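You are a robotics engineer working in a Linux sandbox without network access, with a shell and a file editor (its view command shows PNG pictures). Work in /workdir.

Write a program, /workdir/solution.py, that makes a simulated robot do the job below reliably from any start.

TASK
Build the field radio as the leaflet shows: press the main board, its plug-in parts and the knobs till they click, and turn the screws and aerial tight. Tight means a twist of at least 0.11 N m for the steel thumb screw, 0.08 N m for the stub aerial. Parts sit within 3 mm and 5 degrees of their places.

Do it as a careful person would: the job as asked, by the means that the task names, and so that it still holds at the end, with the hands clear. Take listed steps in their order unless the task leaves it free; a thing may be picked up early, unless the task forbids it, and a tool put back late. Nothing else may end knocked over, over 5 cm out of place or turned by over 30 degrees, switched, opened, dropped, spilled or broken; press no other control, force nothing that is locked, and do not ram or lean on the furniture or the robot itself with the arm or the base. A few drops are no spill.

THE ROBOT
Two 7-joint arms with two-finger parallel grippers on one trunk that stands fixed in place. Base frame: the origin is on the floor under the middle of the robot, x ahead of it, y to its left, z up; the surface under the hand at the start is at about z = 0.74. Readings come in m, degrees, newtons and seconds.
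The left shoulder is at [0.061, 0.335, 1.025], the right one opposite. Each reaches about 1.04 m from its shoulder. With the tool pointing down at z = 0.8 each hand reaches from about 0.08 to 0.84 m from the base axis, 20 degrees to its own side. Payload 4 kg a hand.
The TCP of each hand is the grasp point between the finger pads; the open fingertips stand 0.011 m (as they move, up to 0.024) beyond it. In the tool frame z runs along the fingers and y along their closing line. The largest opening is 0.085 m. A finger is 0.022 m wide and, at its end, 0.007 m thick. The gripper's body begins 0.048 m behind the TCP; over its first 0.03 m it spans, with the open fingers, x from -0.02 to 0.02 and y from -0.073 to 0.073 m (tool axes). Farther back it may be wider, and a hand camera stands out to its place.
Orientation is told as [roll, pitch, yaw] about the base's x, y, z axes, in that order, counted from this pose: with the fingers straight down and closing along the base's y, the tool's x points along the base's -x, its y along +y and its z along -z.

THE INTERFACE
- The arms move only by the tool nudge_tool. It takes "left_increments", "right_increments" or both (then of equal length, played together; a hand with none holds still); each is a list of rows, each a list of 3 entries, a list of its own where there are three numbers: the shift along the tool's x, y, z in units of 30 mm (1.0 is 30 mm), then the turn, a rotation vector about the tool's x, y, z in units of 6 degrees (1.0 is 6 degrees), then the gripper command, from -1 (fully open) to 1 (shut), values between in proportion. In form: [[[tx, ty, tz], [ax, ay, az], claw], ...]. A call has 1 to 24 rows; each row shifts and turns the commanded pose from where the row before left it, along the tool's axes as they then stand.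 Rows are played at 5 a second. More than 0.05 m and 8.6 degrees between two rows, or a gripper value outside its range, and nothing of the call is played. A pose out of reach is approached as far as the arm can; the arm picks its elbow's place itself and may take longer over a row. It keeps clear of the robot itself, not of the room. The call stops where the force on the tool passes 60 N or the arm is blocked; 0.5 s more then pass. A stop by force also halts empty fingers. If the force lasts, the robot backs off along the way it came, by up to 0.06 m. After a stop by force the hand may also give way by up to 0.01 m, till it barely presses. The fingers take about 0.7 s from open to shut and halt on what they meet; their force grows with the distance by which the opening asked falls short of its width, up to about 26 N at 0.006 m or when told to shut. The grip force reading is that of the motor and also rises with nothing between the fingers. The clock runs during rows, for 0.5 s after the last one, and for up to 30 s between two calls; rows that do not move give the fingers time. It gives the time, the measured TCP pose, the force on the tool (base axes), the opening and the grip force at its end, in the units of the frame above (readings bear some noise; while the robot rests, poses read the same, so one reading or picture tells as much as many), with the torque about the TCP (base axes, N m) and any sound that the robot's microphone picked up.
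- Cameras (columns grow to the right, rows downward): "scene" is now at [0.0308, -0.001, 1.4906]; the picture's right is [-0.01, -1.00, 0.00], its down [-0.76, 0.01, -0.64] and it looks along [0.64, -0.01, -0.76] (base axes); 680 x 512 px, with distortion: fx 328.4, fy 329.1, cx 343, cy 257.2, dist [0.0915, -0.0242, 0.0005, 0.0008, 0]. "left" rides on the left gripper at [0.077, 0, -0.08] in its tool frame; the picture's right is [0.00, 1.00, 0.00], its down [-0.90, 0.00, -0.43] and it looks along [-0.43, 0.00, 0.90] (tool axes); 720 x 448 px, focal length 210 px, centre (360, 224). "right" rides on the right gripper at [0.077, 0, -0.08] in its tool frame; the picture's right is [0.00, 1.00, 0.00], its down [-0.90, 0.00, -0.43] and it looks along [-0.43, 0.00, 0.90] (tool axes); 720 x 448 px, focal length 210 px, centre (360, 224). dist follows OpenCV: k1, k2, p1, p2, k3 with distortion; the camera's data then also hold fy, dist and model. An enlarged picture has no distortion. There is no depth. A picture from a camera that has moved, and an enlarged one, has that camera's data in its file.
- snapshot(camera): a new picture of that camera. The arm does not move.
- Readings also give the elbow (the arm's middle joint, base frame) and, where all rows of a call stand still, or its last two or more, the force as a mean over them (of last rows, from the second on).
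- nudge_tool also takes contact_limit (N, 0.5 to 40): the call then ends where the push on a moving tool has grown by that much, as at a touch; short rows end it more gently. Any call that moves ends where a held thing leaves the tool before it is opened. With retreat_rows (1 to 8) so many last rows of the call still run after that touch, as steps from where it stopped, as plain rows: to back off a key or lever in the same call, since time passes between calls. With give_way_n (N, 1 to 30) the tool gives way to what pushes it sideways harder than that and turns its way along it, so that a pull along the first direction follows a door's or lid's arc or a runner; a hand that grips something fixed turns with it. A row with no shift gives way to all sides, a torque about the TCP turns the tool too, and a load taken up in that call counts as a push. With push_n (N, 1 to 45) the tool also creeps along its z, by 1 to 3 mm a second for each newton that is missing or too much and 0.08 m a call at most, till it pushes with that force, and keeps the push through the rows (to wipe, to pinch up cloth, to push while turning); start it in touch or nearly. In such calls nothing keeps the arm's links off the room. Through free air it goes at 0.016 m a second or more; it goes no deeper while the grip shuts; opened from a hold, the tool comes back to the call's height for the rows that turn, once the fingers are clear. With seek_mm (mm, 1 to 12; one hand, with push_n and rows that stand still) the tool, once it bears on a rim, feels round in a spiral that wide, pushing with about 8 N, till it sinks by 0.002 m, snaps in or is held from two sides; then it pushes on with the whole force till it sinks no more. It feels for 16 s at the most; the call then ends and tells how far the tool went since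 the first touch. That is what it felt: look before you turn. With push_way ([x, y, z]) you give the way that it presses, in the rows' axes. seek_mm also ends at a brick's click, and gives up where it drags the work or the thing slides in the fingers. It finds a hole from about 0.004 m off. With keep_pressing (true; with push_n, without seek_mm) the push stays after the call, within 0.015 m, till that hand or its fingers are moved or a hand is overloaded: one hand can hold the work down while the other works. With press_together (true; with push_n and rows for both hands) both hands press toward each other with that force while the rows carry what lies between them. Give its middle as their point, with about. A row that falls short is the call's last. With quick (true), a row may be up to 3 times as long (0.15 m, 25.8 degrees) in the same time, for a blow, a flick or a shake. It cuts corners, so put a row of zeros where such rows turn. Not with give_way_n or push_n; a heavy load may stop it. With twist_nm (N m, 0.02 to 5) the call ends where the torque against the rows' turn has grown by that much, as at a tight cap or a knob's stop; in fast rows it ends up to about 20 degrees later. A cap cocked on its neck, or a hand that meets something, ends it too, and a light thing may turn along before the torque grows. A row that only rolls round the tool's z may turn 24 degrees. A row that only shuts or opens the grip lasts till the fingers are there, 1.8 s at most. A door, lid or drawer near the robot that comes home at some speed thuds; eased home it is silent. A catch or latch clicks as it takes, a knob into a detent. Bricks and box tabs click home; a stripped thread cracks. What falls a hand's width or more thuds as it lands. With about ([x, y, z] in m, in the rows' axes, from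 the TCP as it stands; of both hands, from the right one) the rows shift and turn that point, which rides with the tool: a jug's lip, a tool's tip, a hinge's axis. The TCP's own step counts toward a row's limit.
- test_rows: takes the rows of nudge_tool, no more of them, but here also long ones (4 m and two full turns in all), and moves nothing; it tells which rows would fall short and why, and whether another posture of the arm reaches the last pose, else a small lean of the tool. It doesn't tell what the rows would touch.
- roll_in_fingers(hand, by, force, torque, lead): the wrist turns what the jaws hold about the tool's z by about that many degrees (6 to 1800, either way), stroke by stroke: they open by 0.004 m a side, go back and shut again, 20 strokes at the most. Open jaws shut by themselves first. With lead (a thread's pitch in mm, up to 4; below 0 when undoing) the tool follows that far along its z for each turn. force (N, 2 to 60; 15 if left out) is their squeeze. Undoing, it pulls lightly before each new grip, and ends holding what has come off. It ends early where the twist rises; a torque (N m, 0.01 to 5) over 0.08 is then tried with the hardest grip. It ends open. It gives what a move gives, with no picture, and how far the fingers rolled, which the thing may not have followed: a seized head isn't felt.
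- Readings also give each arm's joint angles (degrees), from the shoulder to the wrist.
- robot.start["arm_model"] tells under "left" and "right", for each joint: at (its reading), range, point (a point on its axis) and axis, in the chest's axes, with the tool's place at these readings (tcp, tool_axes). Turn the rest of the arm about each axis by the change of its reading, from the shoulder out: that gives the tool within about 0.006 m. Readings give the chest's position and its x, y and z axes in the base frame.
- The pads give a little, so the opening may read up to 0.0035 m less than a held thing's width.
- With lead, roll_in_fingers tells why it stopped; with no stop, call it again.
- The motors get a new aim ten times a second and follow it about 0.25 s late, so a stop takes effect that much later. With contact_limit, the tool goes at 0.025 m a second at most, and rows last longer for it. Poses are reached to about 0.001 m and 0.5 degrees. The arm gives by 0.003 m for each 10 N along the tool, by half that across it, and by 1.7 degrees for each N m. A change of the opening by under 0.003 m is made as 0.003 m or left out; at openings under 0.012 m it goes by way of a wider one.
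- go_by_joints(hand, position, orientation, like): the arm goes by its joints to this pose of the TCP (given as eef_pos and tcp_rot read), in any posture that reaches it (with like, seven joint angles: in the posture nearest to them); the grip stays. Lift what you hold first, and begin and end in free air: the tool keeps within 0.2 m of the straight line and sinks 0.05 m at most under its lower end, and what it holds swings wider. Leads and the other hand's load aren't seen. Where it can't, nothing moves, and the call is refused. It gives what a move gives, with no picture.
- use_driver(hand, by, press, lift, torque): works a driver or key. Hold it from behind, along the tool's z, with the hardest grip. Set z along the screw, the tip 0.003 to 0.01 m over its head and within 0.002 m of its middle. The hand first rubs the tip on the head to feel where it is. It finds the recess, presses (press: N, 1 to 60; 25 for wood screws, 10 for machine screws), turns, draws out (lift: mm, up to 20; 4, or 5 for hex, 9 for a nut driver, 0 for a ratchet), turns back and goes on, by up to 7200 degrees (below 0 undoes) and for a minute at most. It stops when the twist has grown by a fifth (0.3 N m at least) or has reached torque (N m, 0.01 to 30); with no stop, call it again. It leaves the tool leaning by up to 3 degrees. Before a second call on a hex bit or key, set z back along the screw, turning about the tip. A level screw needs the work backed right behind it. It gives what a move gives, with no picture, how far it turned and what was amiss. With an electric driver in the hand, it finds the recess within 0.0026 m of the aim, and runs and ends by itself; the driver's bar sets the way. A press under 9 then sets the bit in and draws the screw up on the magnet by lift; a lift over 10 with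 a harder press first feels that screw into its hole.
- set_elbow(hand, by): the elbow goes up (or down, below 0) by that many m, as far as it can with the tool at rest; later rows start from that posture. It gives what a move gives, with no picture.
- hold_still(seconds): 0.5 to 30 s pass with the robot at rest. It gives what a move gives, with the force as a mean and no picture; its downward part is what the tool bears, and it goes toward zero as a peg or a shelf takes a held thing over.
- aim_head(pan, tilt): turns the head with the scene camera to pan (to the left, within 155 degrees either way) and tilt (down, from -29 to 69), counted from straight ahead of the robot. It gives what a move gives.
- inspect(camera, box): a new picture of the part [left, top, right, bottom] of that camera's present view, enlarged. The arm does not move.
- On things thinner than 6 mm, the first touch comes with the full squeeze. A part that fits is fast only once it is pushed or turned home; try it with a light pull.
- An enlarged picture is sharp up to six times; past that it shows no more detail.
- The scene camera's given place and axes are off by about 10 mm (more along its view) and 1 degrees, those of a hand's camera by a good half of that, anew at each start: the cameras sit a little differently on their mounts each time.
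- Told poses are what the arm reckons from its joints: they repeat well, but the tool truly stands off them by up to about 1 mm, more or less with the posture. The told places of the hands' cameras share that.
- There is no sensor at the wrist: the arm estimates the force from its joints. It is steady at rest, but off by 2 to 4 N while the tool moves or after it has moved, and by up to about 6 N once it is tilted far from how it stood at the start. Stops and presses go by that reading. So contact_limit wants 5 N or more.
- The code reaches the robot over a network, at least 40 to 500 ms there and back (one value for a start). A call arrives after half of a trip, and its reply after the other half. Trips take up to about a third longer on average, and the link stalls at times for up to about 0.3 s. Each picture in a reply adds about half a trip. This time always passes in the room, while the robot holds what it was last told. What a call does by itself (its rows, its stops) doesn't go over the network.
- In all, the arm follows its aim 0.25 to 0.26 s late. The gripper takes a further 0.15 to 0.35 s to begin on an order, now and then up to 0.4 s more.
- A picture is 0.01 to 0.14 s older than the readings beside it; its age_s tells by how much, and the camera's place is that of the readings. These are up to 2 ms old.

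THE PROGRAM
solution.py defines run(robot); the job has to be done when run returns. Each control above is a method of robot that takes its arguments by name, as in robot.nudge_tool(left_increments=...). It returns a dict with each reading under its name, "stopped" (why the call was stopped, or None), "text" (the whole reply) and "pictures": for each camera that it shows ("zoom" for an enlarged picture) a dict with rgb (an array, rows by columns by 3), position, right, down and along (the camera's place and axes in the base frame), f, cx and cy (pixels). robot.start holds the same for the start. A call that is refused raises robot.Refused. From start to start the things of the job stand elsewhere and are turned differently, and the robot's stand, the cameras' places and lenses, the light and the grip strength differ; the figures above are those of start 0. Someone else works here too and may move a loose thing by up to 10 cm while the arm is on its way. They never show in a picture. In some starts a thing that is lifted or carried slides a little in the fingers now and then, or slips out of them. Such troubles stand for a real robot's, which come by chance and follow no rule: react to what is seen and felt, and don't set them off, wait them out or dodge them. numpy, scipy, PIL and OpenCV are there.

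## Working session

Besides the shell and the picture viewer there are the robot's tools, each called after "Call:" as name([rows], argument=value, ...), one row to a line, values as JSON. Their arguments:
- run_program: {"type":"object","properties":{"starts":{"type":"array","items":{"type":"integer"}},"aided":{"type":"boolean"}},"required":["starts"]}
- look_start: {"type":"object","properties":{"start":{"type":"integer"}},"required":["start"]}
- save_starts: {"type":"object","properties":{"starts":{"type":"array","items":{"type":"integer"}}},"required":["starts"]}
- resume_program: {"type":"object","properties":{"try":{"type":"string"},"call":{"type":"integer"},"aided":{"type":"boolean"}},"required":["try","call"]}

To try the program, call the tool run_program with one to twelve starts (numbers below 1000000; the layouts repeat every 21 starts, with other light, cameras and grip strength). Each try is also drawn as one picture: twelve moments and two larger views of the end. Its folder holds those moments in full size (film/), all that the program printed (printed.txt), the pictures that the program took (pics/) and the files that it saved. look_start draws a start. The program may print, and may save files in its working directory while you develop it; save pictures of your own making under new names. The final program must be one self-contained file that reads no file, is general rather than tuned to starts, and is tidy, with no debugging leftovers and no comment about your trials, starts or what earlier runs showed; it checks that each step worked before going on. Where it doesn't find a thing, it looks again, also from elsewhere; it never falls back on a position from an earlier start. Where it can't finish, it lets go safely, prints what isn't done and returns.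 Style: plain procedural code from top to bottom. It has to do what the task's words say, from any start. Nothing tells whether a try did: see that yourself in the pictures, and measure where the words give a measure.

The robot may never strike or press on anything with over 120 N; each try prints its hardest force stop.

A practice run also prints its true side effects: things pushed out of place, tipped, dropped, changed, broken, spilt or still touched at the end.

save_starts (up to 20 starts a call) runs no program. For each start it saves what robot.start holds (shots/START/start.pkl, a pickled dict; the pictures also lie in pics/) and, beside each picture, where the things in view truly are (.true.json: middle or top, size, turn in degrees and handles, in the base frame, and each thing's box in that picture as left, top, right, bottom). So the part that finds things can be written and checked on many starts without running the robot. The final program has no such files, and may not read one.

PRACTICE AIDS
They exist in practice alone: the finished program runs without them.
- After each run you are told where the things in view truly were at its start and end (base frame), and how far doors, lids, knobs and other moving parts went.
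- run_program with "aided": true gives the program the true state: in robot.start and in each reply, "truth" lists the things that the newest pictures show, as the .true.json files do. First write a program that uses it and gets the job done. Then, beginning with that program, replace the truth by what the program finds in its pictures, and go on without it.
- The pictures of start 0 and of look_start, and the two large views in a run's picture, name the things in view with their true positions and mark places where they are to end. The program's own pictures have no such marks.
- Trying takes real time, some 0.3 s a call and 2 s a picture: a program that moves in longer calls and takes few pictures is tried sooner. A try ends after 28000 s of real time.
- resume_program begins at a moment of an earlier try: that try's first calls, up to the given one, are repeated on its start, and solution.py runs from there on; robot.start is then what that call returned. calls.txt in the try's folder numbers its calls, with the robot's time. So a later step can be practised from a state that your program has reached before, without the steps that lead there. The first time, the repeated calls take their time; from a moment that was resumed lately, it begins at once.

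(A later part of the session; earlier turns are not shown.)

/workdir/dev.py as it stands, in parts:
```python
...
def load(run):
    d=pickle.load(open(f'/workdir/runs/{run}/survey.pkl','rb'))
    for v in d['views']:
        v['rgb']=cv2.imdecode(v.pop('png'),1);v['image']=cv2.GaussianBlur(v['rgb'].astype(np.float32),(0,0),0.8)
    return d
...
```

View /workdir/runs/026_start20/film.png

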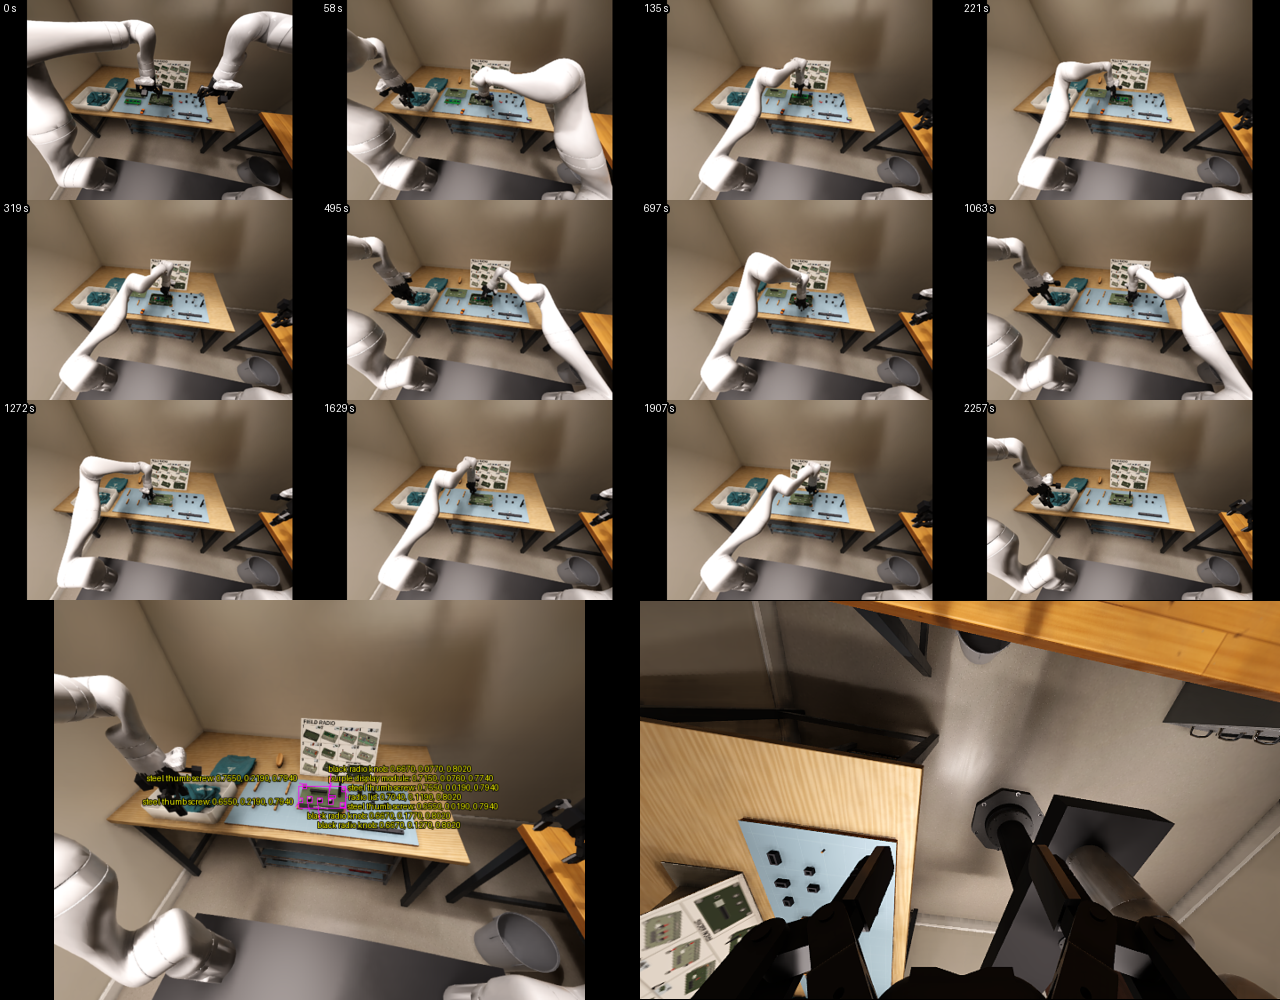

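```bash
cd /workdir && ls runs/026_start20/pics | wc -l; ls runs/026_start20/pics | tail -12; ls runs/026_start20/film; cat runs/026_start20/pics/$(ls runs/026_start20/pics | grep json | tail -1); awk '{print $4}' runs/026_start20/calls.txt | sort | uniq -c; tail -3 runs/026_start20/calls.txt; awk 'NF>4' runs/026_start20/calls.txt | head
```

```text
516
892_zoom.json
892_zoom.png
894_zoom.json
894_zoom.png
895_zoom.json
895_zoom.png
905_zoom.json
905_zoom.png
919_zoom.json
919_zoom.png
922_zoom.json
922_zoom.png
00_0s.png
01_58s.png
02_135s.png
03_221s.png
04_319s.png
05_495s.png
06_697s.png
07_1063s.png
08_1272s.png
09_1629s.png
10_1907s.png
11_2257s.png
{"position": [0.5831, 0.18, 0.9608], "right": [-0.4739, 0.843, -0.2546], "down": [0.6985, 0.5359, 0.4743], "along": [0.5363, 0.047, -0.8427], "f": 347.2, "cx": 461.7, "cy": 317.4, "age_s": 0.1}    253 inspect
    461 nudge_tool
     20 roll_in_fingers
      6 set_elbow
      2 snapshot
    120 test_rows
860 2249.0 s inspect
861 2253.6 s test_rows
862 2256.6 s nudge_tool
```

```bash
cd /workdir && cat > t88.py <<'E'
import sys,glob,cv2,numpy as np,os
# sheet of chosen pictures: run:idx,idx (negative = from the end; or =NNN picture number)
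tiles=[]
for a in sys.argv[1:]:
    run,idx=a.split(':'); fs=sorted(glob.glob(f'runs/{run}/pics/*.png'),key=lambda f:int(os.path.basename(f).split('_')[0]))
    for i in idx.split(','):
        if '~' in i: lo,hi=map(int,i.split('~')); sel=fs[lo:hi or None]
        else: sel=[fs[int(i)]]
        for f in sel:
            im=cv2.imread(f); W=int(os.environ.get('TW',480)); im=cv2.resize(im,(W,W*5//8),interpolation=cv2.INTER_AREA)
            cv2.putText(im,f"{run[9:]} {fs.index(f)} {os.path.basename(f)[:-9]}",(3,14),0,0.45,(0,255,255),1); tiles.append(im)
n=int(os.environ.get('NC',3))
while len(tiles)%n: tiles.append(0*tiles[0])
cv2.imwrite('v/a.png',np.vstack([np.hstack(tiles[i:i+n]) for i in range(0,len(tiles),n)]))
E
TW=640 NC=2 python t88.py 026_start20:-2,-1 026_start2101:-2,-1 026_start2105:-2,-1 026_start2110:-2,-1
```

```text
(no output)
```

View /workdir/v/a.png

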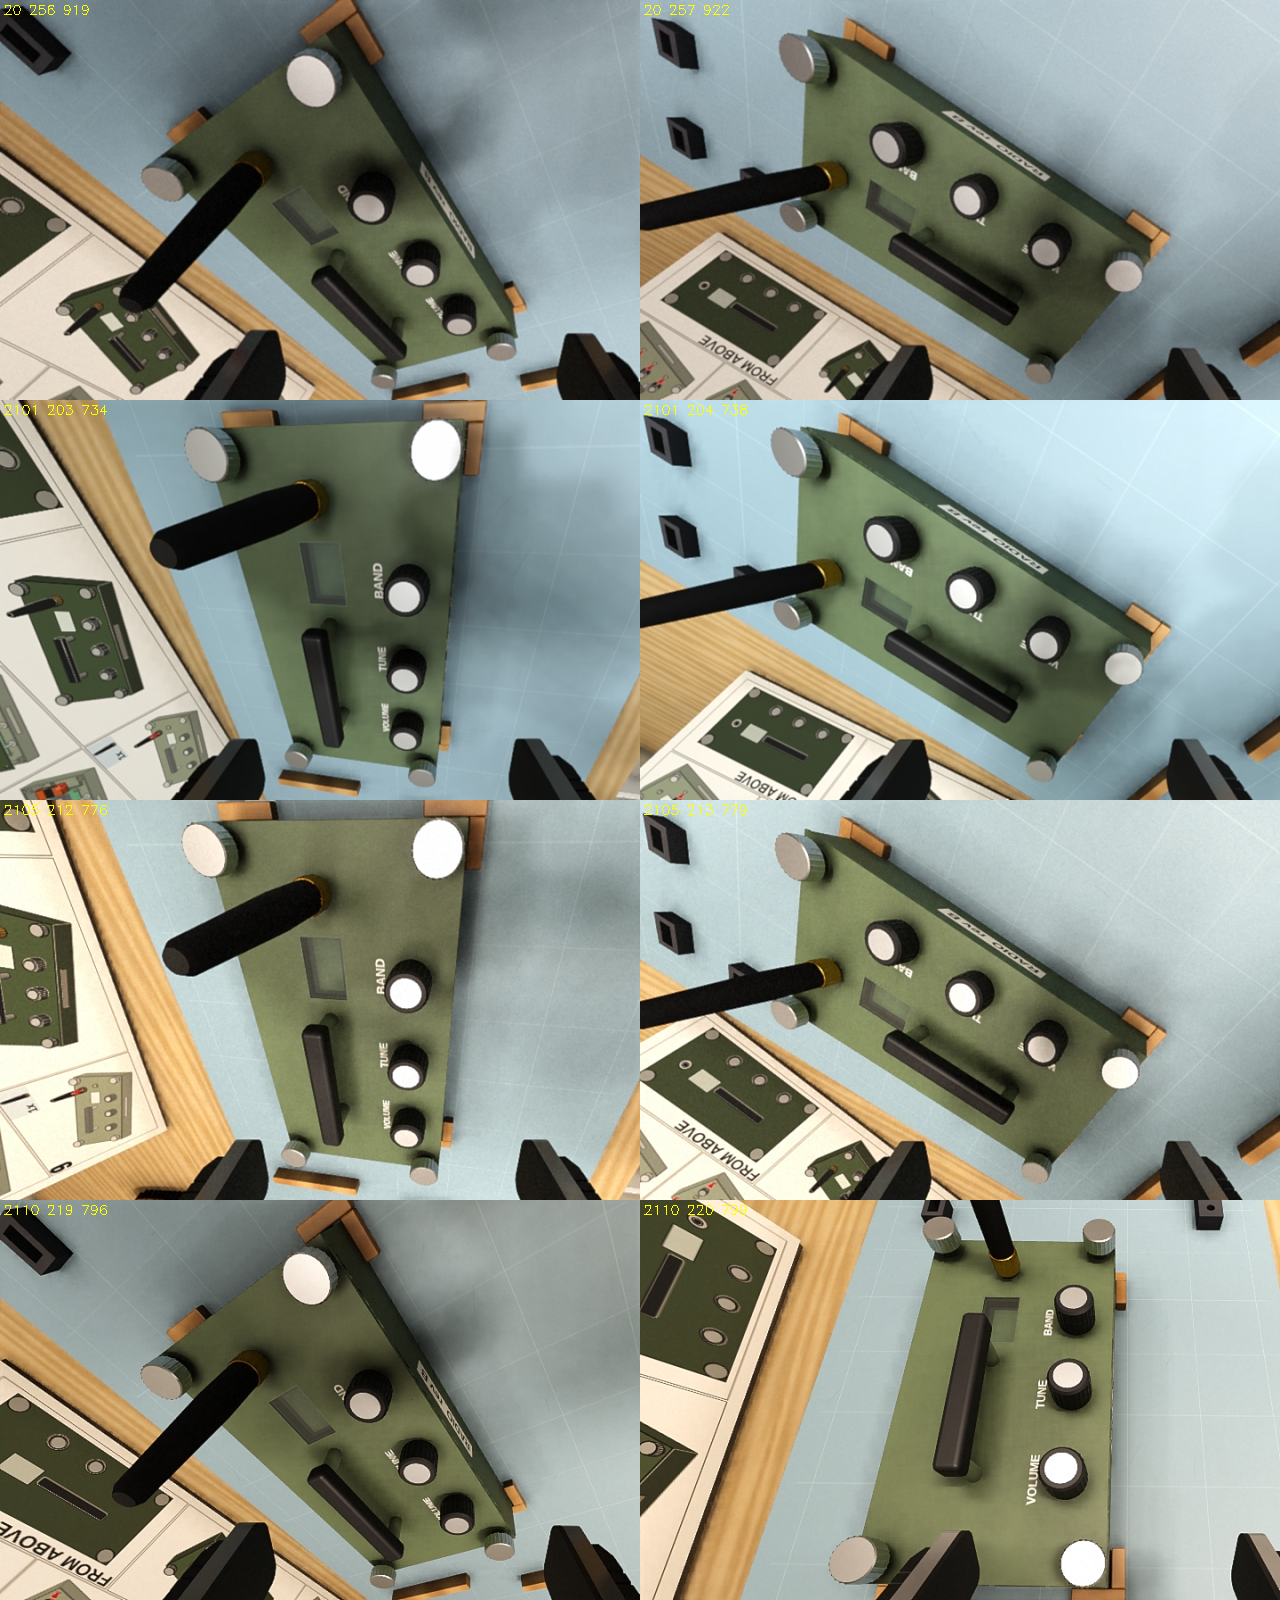

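```bash
cd /workdir && TW=320 NC=6 python t88.py 026_start20:72~144
```

```text
(no output)
```

View /workdir/v/a.png

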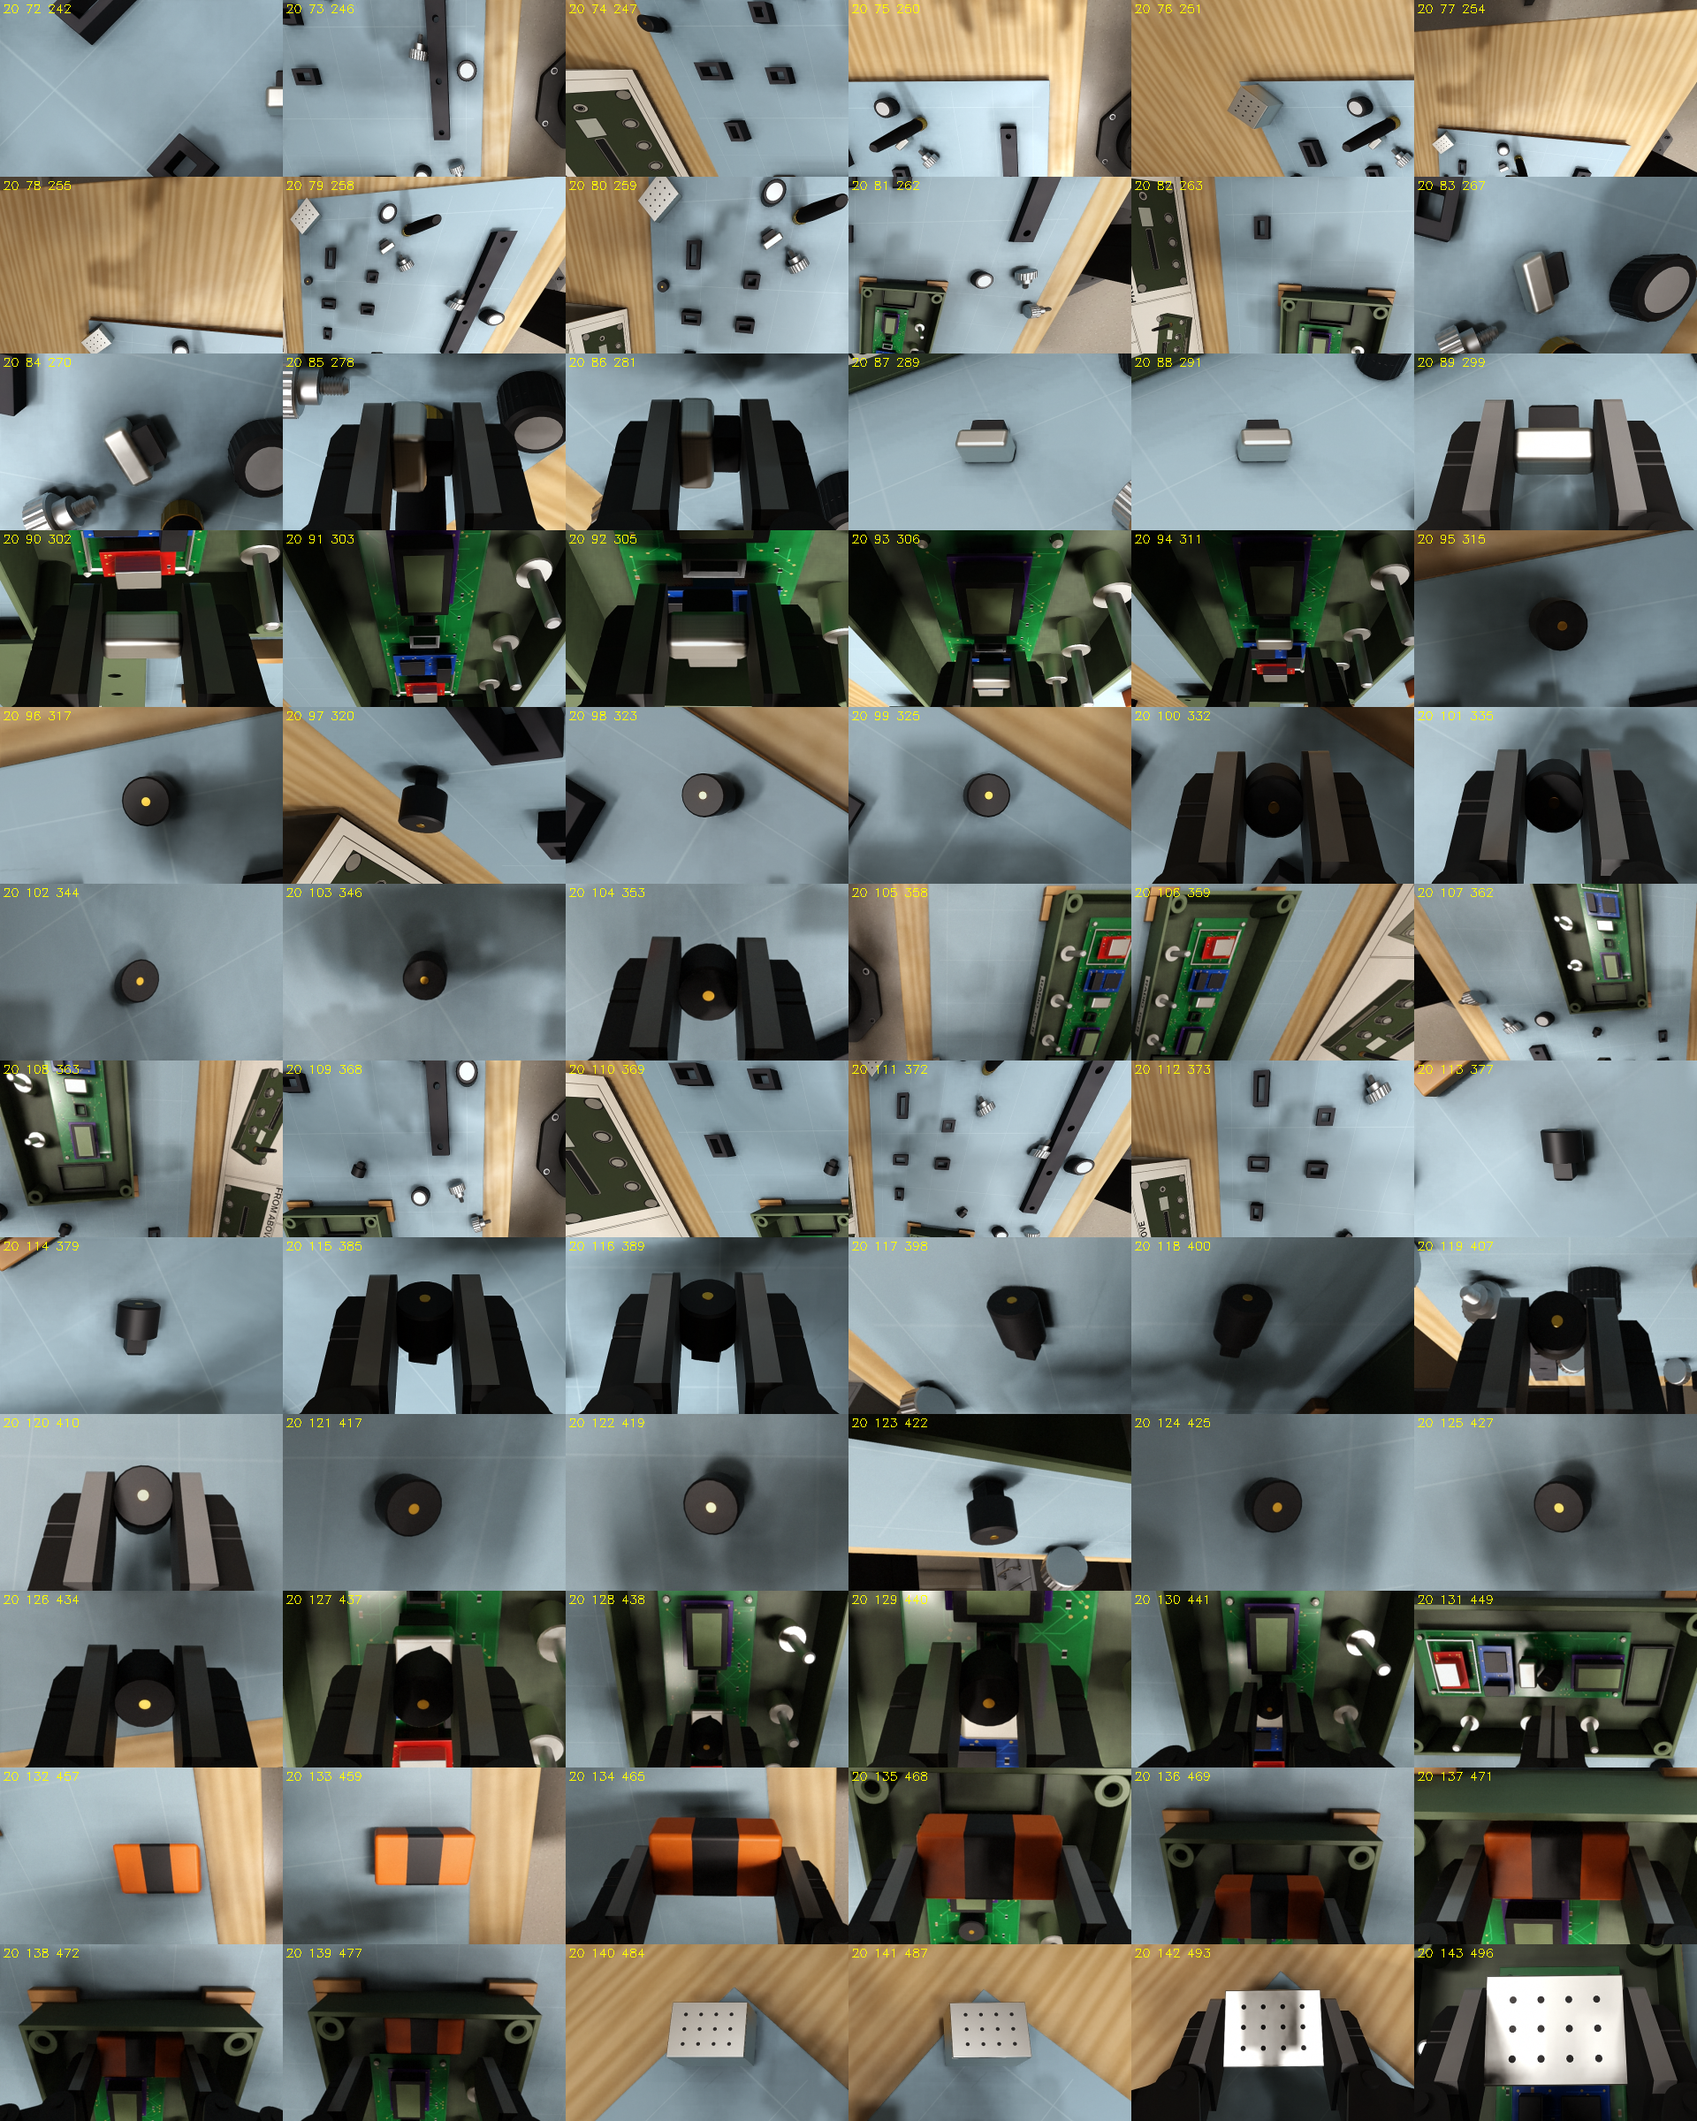

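```bash
cd /workdir && cat > t89.py <<'E'
import sys,glob,cv2,numpy as np,os,json
# the review views: pictures of the whole case from about 210 mm above it that follow a shield or aerial step
tiles=[]
for run in sys.argv[1:]:
    fs=sorted(glob.glob(f'runs/{run}/pics/*.png'),key=lambda f:int(os.path.basename(f).split('_')[0]))
    js=[json.load(open(f[:-3]+'json')) for f in fs]
    sel=[f for i,(f,j) in enumerate(zip(fs,js)) if i>40 and 0.957<j['position'][2]<0.967 and j['f']<600 and min(abs(j['position'][0]-x) for x in (0.645,0.585))<0.006]
    print(run,[os.path.basename(f) for f in sel])
    for f in sel[:2]+sel[-1:]:
        im=cv2.resize(cv2.imread(f),(600,375),interpolation=cv2.INTER_AREA)
        cv2.putText(im,f"{run[9:]} {os.path.basename(f)[:-9]}",(3,14),0,0.5,(0,255,255),1); tiles.append(im)
n=3
while len(tiles)%n: tiles.append(0*tiles[0])
cv2.imwrite('v/a.png',np.vstack([np.hstack(tiles[i:i+n]) for i in range(0,len(tiles),n)]))
E
python t89.py 026_start20 026_start2101 026_start2105 026_start2110
```

```text
026_start20 ['517_zoom.png', '520_zoom.png', '919_zoom.png', '922_zoom.png']
026_start2101 ['369_zoom.png', '372_zoom.png', '734_zoom.png', '738_zoom.png']
026_start2105 ['385_zoom.png', '389_zoom.png', '776_zoom.png', '779_zoom.png']
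026_start2110 ['392_zoom.png', '396_zoom.png', '796_zoom.png', '799_zoom.png']
```

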